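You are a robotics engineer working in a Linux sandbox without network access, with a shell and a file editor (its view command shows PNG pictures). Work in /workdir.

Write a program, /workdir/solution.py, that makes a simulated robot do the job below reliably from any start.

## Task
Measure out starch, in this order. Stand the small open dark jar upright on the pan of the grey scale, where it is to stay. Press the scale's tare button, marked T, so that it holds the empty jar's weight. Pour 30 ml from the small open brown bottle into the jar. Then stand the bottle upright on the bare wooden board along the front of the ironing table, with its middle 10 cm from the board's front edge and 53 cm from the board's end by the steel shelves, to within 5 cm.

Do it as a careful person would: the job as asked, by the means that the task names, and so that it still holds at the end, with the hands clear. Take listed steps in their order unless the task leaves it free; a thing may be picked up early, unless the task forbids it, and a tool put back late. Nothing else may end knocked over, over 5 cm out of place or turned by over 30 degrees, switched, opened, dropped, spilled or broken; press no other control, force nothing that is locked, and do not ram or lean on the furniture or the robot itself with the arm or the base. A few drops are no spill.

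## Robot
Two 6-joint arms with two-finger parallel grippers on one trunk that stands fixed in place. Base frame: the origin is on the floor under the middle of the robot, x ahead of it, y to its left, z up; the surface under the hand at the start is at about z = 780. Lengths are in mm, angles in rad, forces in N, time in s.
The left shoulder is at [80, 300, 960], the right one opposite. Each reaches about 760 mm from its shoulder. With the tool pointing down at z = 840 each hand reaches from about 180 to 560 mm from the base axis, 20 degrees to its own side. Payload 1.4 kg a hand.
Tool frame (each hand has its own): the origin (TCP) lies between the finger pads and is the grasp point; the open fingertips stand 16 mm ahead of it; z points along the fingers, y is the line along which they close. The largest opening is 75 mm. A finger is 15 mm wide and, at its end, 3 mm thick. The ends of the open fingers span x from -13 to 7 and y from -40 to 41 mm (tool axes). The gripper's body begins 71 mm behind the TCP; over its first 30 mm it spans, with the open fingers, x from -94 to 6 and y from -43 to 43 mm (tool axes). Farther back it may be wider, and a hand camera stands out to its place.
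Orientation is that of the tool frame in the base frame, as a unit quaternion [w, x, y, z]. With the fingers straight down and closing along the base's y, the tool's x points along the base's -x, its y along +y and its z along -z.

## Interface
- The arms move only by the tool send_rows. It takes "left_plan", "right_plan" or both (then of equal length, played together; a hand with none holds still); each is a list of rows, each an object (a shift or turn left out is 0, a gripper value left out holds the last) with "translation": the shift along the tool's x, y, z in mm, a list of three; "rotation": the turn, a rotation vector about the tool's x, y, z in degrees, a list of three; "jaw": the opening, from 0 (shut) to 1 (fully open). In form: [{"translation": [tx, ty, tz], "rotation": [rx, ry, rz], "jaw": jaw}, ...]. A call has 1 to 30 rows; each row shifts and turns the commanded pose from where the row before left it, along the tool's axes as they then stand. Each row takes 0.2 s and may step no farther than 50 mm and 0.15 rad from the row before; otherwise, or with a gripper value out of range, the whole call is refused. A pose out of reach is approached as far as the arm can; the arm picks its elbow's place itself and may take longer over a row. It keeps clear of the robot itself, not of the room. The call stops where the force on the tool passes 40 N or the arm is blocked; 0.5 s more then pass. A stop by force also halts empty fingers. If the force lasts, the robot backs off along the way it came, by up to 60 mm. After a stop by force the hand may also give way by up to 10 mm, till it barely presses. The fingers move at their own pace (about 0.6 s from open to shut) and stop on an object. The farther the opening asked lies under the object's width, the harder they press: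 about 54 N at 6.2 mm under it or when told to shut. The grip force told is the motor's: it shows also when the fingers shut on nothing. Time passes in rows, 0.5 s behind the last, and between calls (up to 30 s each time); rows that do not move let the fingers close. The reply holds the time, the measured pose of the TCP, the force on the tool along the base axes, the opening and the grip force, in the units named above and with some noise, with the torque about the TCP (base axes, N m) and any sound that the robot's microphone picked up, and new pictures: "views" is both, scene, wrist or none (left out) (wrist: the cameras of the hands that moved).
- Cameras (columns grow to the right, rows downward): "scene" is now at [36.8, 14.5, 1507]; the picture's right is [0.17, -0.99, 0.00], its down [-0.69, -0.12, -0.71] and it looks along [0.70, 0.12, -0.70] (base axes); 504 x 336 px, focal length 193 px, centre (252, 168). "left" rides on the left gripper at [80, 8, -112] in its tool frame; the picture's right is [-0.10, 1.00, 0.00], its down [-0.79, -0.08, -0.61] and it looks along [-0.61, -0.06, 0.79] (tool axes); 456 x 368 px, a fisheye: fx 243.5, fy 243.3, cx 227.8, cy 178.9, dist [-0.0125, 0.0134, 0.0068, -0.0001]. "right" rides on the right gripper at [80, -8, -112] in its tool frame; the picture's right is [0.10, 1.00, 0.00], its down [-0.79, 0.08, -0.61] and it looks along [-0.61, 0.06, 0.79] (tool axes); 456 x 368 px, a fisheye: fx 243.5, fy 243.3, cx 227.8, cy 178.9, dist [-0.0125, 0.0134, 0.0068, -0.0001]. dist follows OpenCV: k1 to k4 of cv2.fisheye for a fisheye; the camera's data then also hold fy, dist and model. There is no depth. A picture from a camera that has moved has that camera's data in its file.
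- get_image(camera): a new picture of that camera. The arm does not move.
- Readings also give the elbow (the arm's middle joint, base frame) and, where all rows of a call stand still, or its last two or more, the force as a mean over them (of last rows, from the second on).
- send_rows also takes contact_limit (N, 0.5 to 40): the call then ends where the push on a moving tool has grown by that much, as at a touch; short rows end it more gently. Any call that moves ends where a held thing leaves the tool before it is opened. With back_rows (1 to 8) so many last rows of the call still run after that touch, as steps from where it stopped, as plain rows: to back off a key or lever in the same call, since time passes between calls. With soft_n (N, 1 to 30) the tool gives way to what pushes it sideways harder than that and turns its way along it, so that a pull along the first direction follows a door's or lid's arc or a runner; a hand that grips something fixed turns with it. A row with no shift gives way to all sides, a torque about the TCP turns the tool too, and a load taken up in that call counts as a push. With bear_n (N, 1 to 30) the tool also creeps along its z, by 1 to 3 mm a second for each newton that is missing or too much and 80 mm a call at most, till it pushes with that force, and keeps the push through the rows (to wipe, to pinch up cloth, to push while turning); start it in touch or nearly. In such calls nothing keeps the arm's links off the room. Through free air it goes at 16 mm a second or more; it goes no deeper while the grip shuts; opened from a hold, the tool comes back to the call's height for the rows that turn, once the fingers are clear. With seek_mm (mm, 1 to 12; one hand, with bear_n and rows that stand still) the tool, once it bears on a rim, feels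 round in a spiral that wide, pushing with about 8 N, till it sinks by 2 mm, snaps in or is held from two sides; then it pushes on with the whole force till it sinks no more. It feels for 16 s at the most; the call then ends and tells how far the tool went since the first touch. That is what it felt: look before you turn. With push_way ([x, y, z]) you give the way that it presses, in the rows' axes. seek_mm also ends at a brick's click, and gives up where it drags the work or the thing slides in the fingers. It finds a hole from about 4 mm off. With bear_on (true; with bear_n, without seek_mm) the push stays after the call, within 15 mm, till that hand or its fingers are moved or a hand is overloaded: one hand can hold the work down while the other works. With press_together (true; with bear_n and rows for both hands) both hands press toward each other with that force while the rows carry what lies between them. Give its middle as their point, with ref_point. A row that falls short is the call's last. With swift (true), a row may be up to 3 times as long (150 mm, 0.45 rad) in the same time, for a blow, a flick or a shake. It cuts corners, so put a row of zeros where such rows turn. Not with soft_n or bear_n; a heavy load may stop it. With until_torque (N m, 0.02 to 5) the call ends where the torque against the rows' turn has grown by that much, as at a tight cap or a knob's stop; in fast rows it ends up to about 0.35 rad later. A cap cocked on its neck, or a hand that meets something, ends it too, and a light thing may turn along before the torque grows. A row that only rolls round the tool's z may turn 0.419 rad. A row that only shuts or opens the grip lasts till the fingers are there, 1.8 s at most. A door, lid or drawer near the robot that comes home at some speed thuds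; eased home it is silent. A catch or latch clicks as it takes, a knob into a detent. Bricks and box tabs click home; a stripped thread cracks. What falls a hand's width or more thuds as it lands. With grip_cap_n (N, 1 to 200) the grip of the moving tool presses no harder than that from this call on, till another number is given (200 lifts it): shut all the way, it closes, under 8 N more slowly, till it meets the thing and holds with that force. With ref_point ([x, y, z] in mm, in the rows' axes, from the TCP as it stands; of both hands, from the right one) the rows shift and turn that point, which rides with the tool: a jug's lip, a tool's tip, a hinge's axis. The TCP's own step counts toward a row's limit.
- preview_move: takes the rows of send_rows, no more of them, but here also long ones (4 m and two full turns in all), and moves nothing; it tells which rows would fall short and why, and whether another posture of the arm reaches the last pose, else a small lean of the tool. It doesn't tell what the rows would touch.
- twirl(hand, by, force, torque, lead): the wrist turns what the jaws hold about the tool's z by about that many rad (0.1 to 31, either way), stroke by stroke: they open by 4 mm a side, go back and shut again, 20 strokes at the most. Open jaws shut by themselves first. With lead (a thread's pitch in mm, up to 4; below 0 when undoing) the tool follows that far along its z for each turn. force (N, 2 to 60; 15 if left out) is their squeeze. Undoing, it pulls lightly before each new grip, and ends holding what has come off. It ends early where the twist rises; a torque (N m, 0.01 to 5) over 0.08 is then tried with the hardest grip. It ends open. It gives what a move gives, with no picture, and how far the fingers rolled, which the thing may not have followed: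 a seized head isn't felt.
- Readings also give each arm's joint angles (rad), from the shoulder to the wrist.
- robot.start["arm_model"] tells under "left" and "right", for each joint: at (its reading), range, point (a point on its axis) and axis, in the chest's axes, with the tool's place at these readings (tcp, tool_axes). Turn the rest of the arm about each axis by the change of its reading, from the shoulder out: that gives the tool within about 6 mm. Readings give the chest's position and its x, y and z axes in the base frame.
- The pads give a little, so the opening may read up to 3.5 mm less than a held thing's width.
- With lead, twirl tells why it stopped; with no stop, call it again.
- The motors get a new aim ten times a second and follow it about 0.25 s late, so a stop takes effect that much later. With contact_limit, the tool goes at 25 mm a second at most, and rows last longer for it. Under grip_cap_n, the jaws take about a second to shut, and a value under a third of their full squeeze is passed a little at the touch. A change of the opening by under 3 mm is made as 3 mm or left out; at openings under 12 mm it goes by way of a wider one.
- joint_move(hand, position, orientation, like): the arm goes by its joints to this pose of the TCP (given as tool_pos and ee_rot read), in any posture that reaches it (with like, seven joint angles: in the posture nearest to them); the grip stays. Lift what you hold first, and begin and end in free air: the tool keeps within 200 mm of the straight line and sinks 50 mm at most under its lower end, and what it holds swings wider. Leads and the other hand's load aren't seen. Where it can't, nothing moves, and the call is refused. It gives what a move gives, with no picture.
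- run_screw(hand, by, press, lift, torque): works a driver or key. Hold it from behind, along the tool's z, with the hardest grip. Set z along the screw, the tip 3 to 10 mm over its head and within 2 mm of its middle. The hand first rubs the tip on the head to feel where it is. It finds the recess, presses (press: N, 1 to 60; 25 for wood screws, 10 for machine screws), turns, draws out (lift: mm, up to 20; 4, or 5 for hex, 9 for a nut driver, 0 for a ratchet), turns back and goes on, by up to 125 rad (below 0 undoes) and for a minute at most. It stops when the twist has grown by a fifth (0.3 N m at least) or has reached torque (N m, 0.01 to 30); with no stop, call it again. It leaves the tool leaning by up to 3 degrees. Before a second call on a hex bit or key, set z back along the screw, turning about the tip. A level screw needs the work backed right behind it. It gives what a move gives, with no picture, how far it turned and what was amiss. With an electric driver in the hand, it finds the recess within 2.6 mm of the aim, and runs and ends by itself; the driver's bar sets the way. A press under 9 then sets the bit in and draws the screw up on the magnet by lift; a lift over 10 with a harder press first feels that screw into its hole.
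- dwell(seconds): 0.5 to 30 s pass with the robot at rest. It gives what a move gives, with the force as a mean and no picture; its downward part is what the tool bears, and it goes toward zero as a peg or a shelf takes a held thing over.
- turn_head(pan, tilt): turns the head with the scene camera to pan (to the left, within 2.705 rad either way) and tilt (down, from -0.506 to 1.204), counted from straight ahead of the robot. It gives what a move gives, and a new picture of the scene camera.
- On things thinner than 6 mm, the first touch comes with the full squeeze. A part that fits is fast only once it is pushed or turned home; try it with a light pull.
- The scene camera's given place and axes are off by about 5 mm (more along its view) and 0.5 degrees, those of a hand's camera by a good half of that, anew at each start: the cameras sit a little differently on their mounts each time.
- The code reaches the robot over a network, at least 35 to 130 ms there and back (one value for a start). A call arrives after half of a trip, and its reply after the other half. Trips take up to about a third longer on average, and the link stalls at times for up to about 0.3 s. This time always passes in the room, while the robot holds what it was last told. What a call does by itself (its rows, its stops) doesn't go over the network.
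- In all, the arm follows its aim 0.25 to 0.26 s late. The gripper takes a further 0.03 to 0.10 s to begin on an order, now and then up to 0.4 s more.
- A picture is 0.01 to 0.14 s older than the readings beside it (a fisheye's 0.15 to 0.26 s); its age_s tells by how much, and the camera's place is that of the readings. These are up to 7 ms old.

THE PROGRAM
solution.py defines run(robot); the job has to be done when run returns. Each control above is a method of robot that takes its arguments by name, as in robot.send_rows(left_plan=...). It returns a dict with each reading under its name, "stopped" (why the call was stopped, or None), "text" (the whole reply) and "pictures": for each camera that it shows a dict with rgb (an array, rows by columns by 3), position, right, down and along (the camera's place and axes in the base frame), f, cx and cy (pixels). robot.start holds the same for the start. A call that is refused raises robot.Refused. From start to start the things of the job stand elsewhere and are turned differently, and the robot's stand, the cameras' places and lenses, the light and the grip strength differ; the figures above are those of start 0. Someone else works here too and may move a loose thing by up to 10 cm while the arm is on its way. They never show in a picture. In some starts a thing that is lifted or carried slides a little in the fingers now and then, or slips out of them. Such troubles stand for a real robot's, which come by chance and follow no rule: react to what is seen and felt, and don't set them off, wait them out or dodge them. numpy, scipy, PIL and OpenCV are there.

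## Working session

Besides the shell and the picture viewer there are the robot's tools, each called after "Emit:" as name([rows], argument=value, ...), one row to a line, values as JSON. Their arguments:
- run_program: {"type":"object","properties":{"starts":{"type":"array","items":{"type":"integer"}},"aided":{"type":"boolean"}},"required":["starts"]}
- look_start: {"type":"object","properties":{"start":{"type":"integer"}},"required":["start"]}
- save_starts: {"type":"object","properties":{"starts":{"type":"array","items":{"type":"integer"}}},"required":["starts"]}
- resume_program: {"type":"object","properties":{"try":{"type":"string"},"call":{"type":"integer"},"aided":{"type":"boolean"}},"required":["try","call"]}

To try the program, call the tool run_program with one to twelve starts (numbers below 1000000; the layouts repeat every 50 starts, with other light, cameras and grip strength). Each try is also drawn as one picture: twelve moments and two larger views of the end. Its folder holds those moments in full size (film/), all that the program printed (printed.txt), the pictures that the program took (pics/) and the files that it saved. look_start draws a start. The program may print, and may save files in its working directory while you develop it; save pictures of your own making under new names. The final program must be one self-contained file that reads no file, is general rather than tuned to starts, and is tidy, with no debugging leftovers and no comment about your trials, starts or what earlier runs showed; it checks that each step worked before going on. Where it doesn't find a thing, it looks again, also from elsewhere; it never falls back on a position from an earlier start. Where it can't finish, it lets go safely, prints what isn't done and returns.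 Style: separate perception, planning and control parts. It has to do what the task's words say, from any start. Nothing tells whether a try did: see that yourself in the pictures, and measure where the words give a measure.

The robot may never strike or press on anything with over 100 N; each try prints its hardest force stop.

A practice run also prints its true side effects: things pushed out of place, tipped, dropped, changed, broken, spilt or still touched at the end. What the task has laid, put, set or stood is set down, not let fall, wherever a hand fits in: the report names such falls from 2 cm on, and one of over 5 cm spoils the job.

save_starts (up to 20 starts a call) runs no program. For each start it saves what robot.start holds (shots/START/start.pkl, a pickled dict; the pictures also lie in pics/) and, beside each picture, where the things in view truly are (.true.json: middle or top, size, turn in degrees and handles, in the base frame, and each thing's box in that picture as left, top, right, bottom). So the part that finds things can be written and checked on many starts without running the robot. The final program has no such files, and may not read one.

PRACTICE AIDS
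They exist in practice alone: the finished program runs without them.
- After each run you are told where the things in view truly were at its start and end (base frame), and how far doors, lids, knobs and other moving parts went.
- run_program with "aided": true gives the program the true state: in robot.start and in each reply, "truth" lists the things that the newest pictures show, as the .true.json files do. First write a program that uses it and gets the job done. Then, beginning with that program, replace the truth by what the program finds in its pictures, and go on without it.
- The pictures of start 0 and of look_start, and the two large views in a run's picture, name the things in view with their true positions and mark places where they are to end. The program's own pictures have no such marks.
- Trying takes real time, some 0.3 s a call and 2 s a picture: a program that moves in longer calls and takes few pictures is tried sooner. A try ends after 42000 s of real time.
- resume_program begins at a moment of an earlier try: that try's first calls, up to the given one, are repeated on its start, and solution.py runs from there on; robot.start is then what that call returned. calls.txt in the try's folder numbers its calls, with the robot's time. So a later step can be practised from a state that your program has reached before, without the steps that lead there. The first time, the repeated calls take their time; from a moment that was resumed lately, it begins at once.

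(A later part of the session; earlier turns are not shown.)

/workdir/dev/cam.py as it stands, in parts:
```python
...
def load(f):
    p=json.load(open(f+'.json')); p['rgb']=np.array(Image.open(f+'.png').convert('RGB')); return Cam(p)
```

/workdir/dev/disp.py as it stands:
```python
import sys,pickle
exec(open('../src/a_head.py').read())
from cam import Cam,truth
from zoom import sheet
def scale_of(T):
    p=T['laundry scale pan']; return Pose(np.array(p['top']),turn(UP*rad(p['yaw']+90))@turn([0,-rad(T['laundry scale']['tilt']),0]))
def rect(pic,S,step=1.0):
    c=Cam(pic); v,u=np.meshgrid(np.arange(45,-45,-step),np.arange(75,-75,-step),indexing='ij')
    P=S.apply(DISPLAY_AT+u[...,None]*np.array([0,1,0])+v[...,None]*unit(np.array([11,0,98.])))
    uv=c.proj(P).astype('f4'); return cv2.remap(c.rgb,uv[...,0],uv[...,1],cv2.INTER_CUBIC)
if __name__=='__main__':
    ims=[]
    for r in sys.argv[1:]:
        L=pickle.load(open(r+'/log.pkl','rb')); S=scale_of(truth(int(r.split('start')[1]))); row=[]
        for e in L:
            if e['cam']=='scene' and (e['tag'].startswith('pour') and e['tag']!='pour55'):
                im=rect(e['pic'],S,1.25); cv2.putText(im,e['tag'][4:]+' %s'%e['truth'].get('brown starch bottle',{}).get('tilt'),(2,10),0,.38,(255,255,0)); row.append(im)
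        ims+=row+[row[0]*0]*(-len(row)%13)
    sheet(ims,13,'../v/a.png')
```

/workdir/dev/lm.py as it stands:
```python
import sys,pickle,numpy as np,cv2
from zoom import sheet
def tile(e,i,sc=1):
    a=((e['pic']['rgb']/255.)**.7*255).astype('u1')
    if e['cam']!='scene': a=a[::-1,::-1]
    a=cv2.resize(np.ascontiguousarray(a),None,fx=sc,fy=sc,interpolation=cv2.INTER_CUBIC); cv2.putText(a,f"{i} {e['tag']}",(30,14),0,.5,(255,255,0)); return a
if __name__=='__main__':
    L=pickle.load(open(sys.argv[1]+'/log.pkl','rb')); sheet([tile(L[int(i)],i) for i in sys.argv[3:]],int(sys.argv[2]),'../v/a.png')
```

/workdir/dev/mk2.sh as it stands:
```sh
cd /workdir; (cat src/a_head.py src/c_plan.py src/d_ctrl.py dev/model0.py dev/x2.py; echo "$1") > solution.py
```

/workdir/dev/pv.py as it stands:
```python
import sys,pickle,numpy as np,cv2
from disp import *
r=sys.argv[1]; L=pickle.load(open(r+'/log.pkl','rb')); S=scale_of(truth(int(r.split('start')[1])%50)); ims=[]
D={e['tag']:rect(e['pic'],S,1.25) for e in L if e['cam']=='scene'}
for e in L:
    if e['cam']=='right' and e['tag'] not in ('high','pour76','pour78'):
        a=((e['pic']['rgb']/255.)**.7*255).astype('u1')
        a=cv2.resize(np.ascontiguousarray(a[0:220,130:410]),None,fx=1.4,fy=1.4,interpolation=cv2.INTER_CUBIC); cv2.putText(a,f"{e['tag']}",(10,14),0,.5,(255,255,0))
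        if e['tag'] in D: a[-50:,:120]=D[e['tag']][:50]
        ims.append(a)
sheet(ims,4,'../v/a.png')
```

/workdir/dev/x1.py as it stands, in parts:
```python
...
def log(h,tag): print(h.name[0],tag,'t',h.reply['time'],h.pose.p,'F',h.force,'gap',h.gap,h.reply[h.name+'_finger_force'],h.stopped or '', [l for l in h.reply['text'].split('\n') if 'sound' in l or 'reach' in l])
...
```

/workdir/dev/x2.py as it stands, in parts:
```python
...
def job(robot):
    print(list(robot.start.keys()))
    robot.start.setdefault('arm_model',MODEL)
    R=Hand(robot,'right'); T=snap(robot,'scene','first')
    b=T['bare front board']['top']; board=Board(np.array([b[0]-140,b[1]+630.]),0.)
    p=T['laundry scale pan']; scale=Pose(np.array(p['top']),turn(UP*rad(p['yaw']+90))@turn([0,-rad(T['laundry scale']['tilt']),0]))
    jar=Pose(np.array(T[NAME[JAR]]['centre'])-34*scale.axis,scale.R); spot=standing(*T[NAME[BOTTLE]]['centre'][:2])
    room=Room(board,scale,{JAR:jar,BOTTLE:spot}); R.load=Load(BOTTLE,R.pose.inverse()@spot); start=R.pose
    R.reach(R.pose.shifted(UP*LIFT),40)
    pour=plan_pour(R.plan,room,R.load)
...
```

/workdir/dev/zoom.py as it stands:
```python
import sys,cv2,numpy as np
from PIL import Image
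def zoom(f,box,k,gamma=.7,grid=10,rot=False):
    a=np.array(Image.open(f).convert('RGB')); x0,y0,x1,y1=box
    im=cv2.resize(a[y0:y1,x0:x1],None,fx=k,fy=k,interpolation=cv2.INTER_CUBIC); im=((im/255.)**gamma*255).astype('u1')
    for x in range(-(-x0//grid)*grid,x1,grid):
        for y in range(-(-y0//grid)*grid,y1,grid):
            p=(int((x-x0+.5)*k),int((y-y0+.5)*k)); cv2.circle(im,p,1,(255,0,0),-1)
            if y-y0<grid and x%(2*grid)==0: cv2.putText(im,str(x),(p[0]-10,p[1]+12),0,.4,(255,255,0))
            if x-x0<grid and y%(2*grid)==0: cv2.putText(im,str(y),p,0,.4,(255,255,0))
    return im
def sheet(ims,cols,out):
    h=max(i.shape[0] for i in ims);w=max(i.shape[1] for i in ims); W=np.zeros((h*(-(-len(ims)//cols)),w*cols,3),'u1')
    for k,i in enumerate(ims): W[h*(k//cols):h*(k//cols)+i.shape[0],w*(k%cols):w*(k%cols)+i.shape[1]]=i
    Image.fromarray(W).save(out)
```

View /workdir/v/a.png

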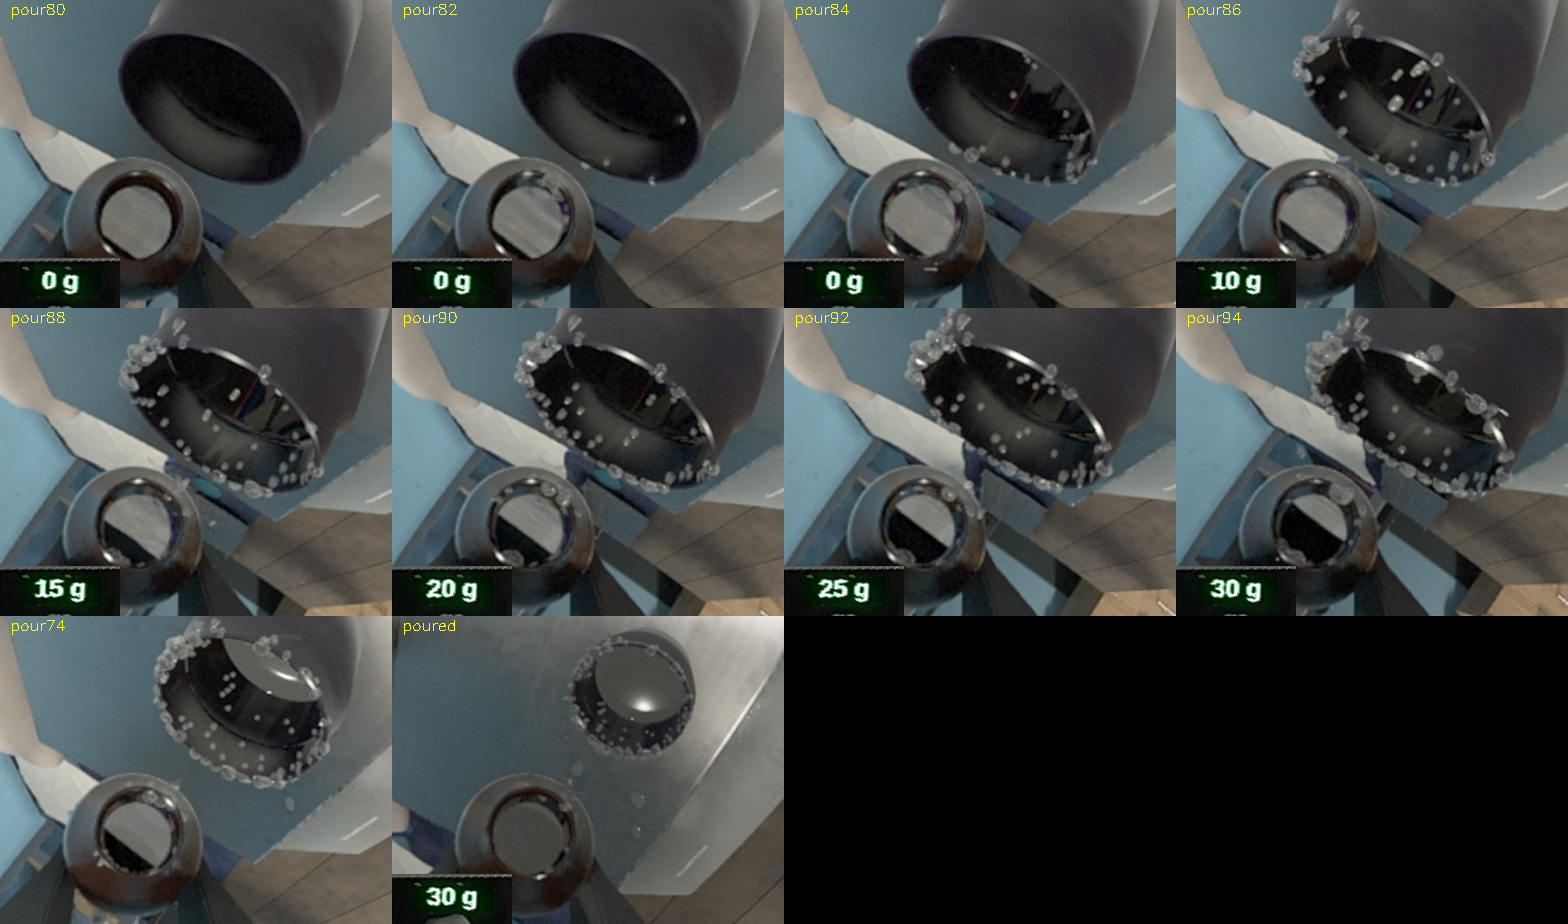

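```bash
cd /workdir; sed -i 's/    print(list(robot.start.keys()))//' dev/x2.py; sh dev/mk2.sh "ABOVE,BEFORE,BACK=10,8,8; PLAN=[(80,2,1.0,'w'),(88,4,0,'ws'),(91,2,0,'ws'),(93,1,0,'ws'),(93.01,1,0,'ws'),(93.02,1,1.0,'ws')]"
```

```text
(no output)
```

Emit:
resume_program(try="005_start0", call=109, aided=true)

```text
start 0: the program ran to its end; ended at 206 s after 48 calls; force stops 0; side effects: none; picture: runs/007_start0/film.png
truly, at the start (base frame, mm): small dark jar middle [467.0, 100.0, 814.0], turned 7.0 degrees; laundry scale pan top [641.0, -206.0, 893.0], turned -95.0 degrees; laundry scale tare button middle [475.0, -252.0, 845.0], slid to -0.0 (shut 0.0, open 2.0); brown starch bottle middle [497.0, 263.0, 829.0], turned -176.0 degrees; bare front board top [410.0, -30.0, 780.0], turned -90.0 degrees; iron rest middle [610.0, 414.0, 793.0], turned -90.0 degrees; laundry scale middle [617.0, -203.0, 997.0], turned -95.0 degrees; small jar's cap middle [640.0, 224.0, 787.0], turned -90.0 degrees; starch bottle's cap middle [660.0, 124.0, 787.0], turned -90.0 degrees
truly, at the end (base frame, mm): small dark jar middle [583.0, -240.0, 924.0], turned -30.0 degrees; laundry scale pan top [641.0, -205.0, 893.0], turned -95.0 degrees; laundry scale tare button middle [475.0, -252.0, 845.0], slid to -0.0 (shut 0.0, open 2.0); brown starch bottle middle [398.0, 63.0, 829.0], turned 155.0 degrees; bare front board top [410.0, -30.0, 780.0], turned -90.0 degrees; starch bottle's cap middle [660.0, 124.0, 787.0], turned -90.0 degrees; small jar's cap middle [640.0, 224.0, 787.0], turned -90.0 degrees; iron rest middle [610.0, 414.0, 793.0], turned -90.0 degrees; laundry scale middle [617.0, -203.0, 997.0], turned -95.0 degrees
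truly, parts that move: laundry scale tare button slides from 0 (shut) to 2 (open) mm: -0 at the start, -0 to -0 on the way, -0 at the end
err [-0.8 -3.1 -0. ] 72
76 77 lip [-8.   0.1 11.9] jar [ 583. -240.  924.] t 172.3
80 80 lip [-10.3   0.8  11. ] jar [ 583. -240.  924.] t 175.0
88 88 lip [-10.2   0.9  10.1] jar [ 583. -240.  924.] t 176.5
91 91 lip [-10.9   0.9  11.1] jar [ 583. -240.  924.] t 177.7
93 93 lip [-10.4   1.3  10.4] jar [ 583. -240.  924.] t 178.7
93.01 93 lip [-10.5   1.3  10.4] jar [ 583. -240.  924.] t 179.7
93.02 93 lip [-10.5   1.3  10.4] jar [ 583. -240.  924.] t 182.2
74 76 lip [-7.3  1.  22.5] jar [ 583. -240.  924.] t 184.6
```

```bash
cd /workdir/dev; python3 pv.py ../runs/007_start0
```

```text
(no output)
```

View /workdir/v/a.png

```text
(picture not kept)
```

```bash
cd /workdir/dev; python3 - <<'E'
import pickle
L=pickle.load(open('../runs/005_start9/log.pkl','rb'))
print([(i,e['tag'],e['cam']) for i,e in enumerate(L[:32])])
E
python3 lm.py ../runs/005_start9 4 1 2 3 5 6 8 15 16 17 19 20 22 24 25 26 28
```

```text
[(0, 'survey', 'scene'), (1, 'pre jar', 'right'), (2, 'near jar', 'right'), (3, 'at jar', 'right'), (4, 'shut jar', 'right'), (5, 'held jar', 'right'), (6, 'over jar', 'right'), (7, 'left jar', 'right'), (8, 'after jar', 'right'), (9, 'tare70', 'right'), (10, 'tare70shut', 'right'), (11, 'before tare', 'scene'), (12, 'tare20', 'right'), (13, 'tare0', 'right'), (14, 'after tare', 'scene'), (15, 'pre bottle', 'left'), (16, 'near bottle', 'left'), (17, 'at bottle', 'left'), (18, 'shut bottle', 'left'), (19, 'held bottle', 'left'), (20, 'over bottle', 'left'), (21, 'left bottle', 'left'), (22, 'after bottle', 'left'), (23, 'staged', 'scene'), (24, 'pre bottle', 'right'), (25, 'near bottle', 'right'), (26, 'at bottle', 'right'),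 (27, 'shut bottle', 'right'), (28, 'held bottle', 'right'), (29, 'prepour', 'right'), (30, 'pour55', 'right'), (31, 'pour55', 'scene')]
```

View /workdir/v/a.png

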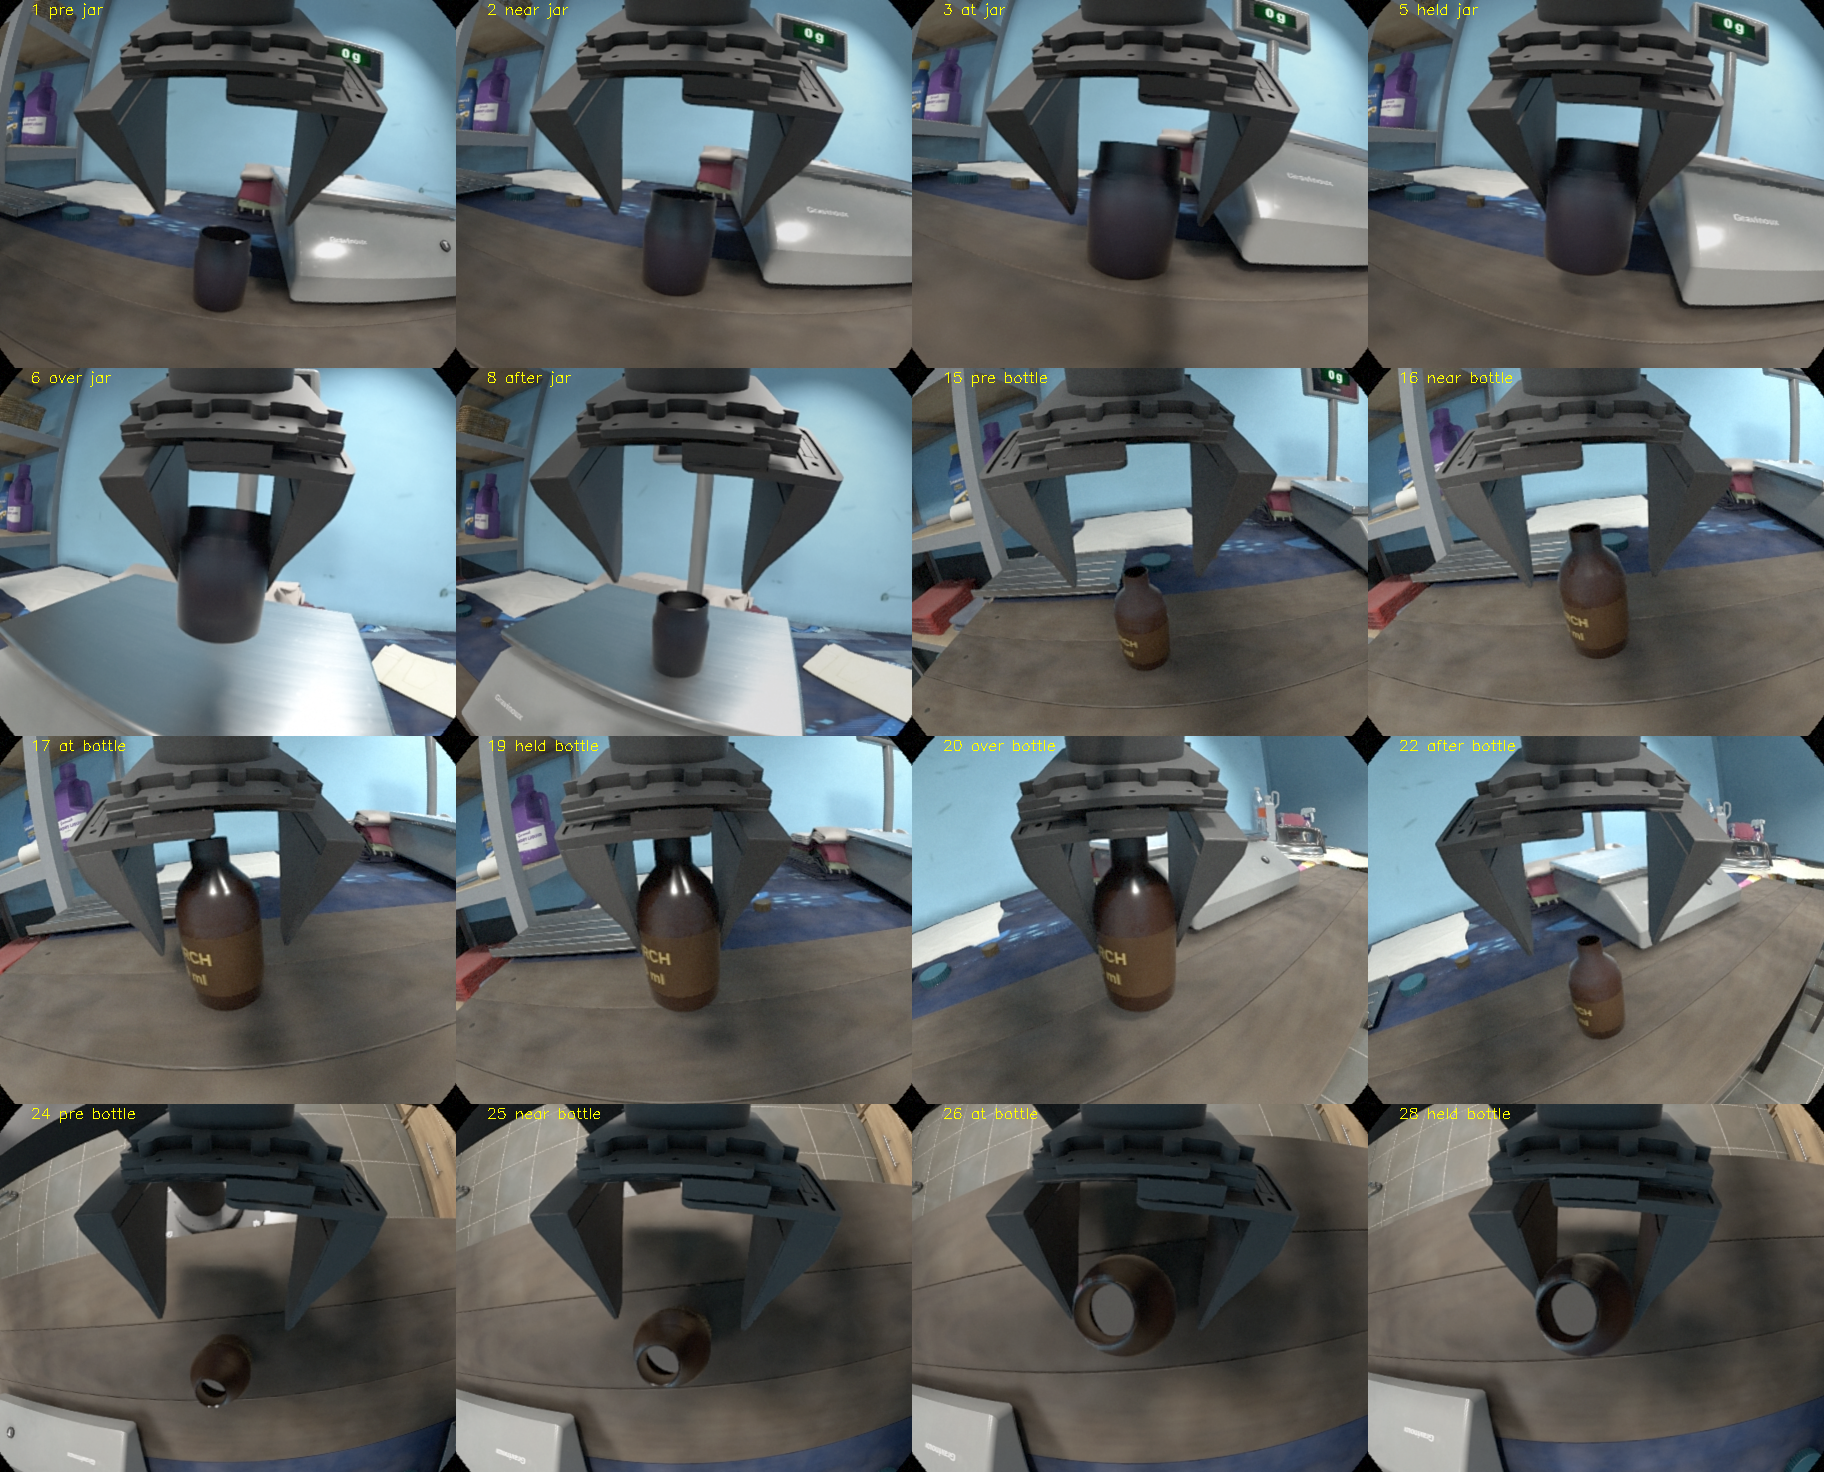

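```bash
cd /workdir/dev; python3 - <<'E'
import pickle,numpy as np,cv2
from zoom import sheet
from lm import tile
ims=[]
for s in (0,13):
    L=pickle.load(open(f'../runs/005_start{s}/log.pkl','rb'))
    ims+=[tile(L[i],i) for i in (9,10,12,13)]
sheet(ims,4,'../v/a.png')
ims=[]
for s in (0,9,13,17):
    L=pickle.load(open(f'../runs/005_start{s}/log.pkl','rb'))
    ims+=[tile(L[0],s,1.8)]
sheet(ims,2,'../v/b.png')
E
```

```text
(no output)
```

View /workdir/v/a.png

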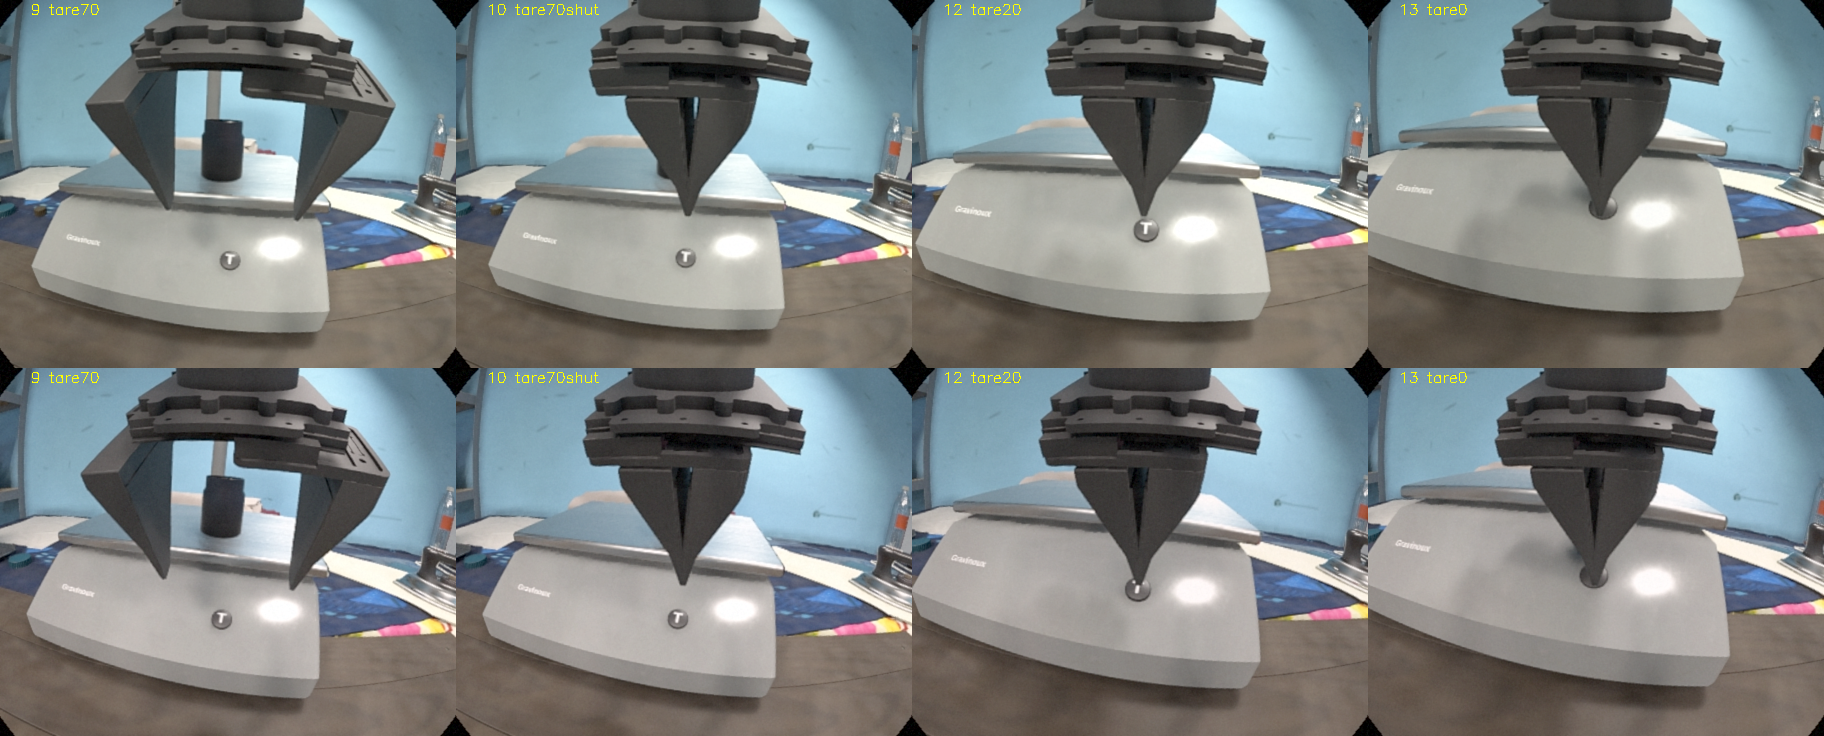

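View /workdir/v/b.png

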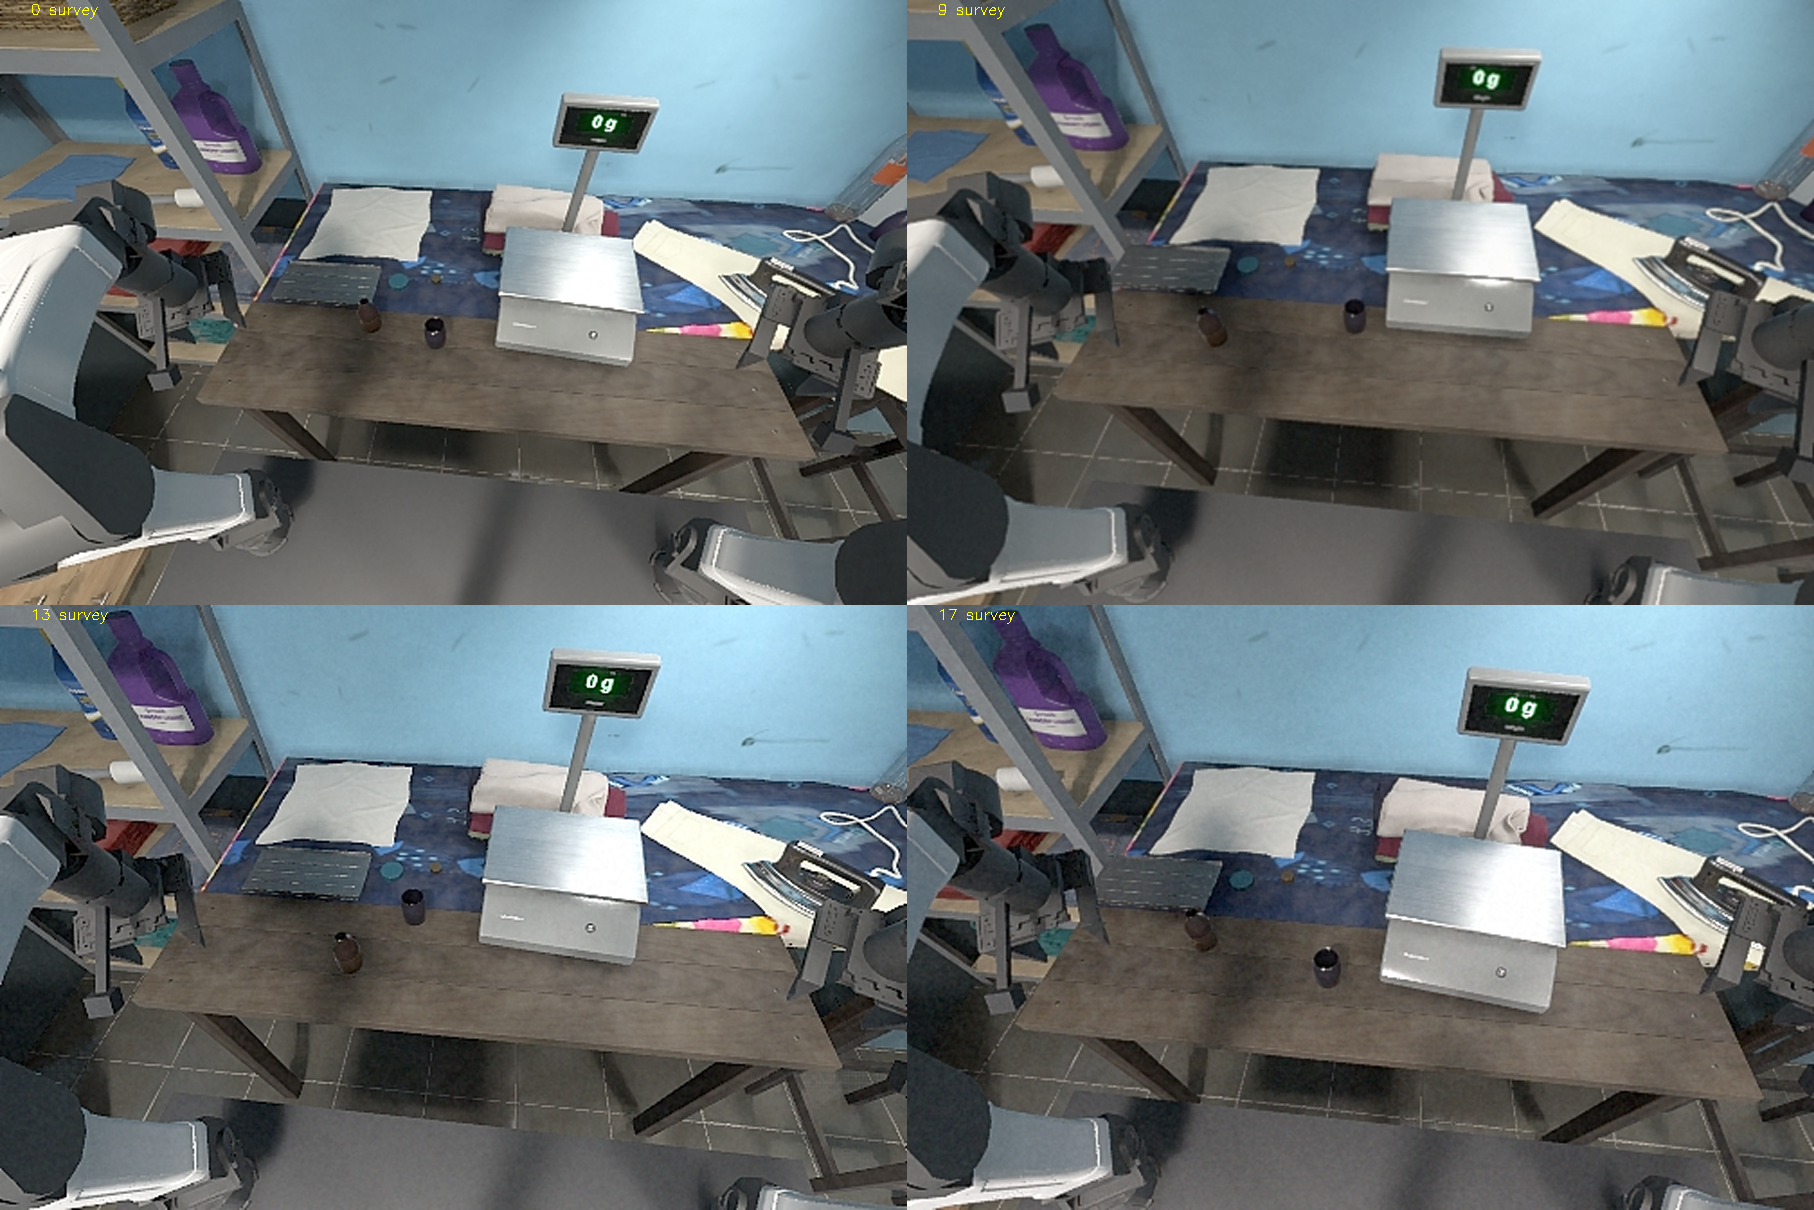

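```bash
cd /workdir/dev; python3 - <<'E'
import pickle,numpy as np,cv2
from zoom import sheet
L=pickle.load(open('../runs/005_start0/log.pkl','rb'))
def z(e,box,k=4,g=.55,rot=True):
    a=e['pic']['rgb']; a=a[::-1,::-1] if rot else a; x0,y0,x1,y1=box
    return ((cv2.resize(np.ascontiguousarray(a[y0:y1,x0:x1]),None,fx=k,fy=k,interpolation=cv2.INTER_CUBIC)/255.)**g*255).astype('u1')
M=pickle.load(open('../runs/007_start0/log.pkl','rb'))
sheet([z(L[3],(160,110,290,300)),z(L[17],(160,90,290,280)),z(L[28],(150,110,280,300)),z(M[1],(170,20,330,220),3.8,rot=False)],4,'../v/a.png')
E
```

```text
(no output)
```

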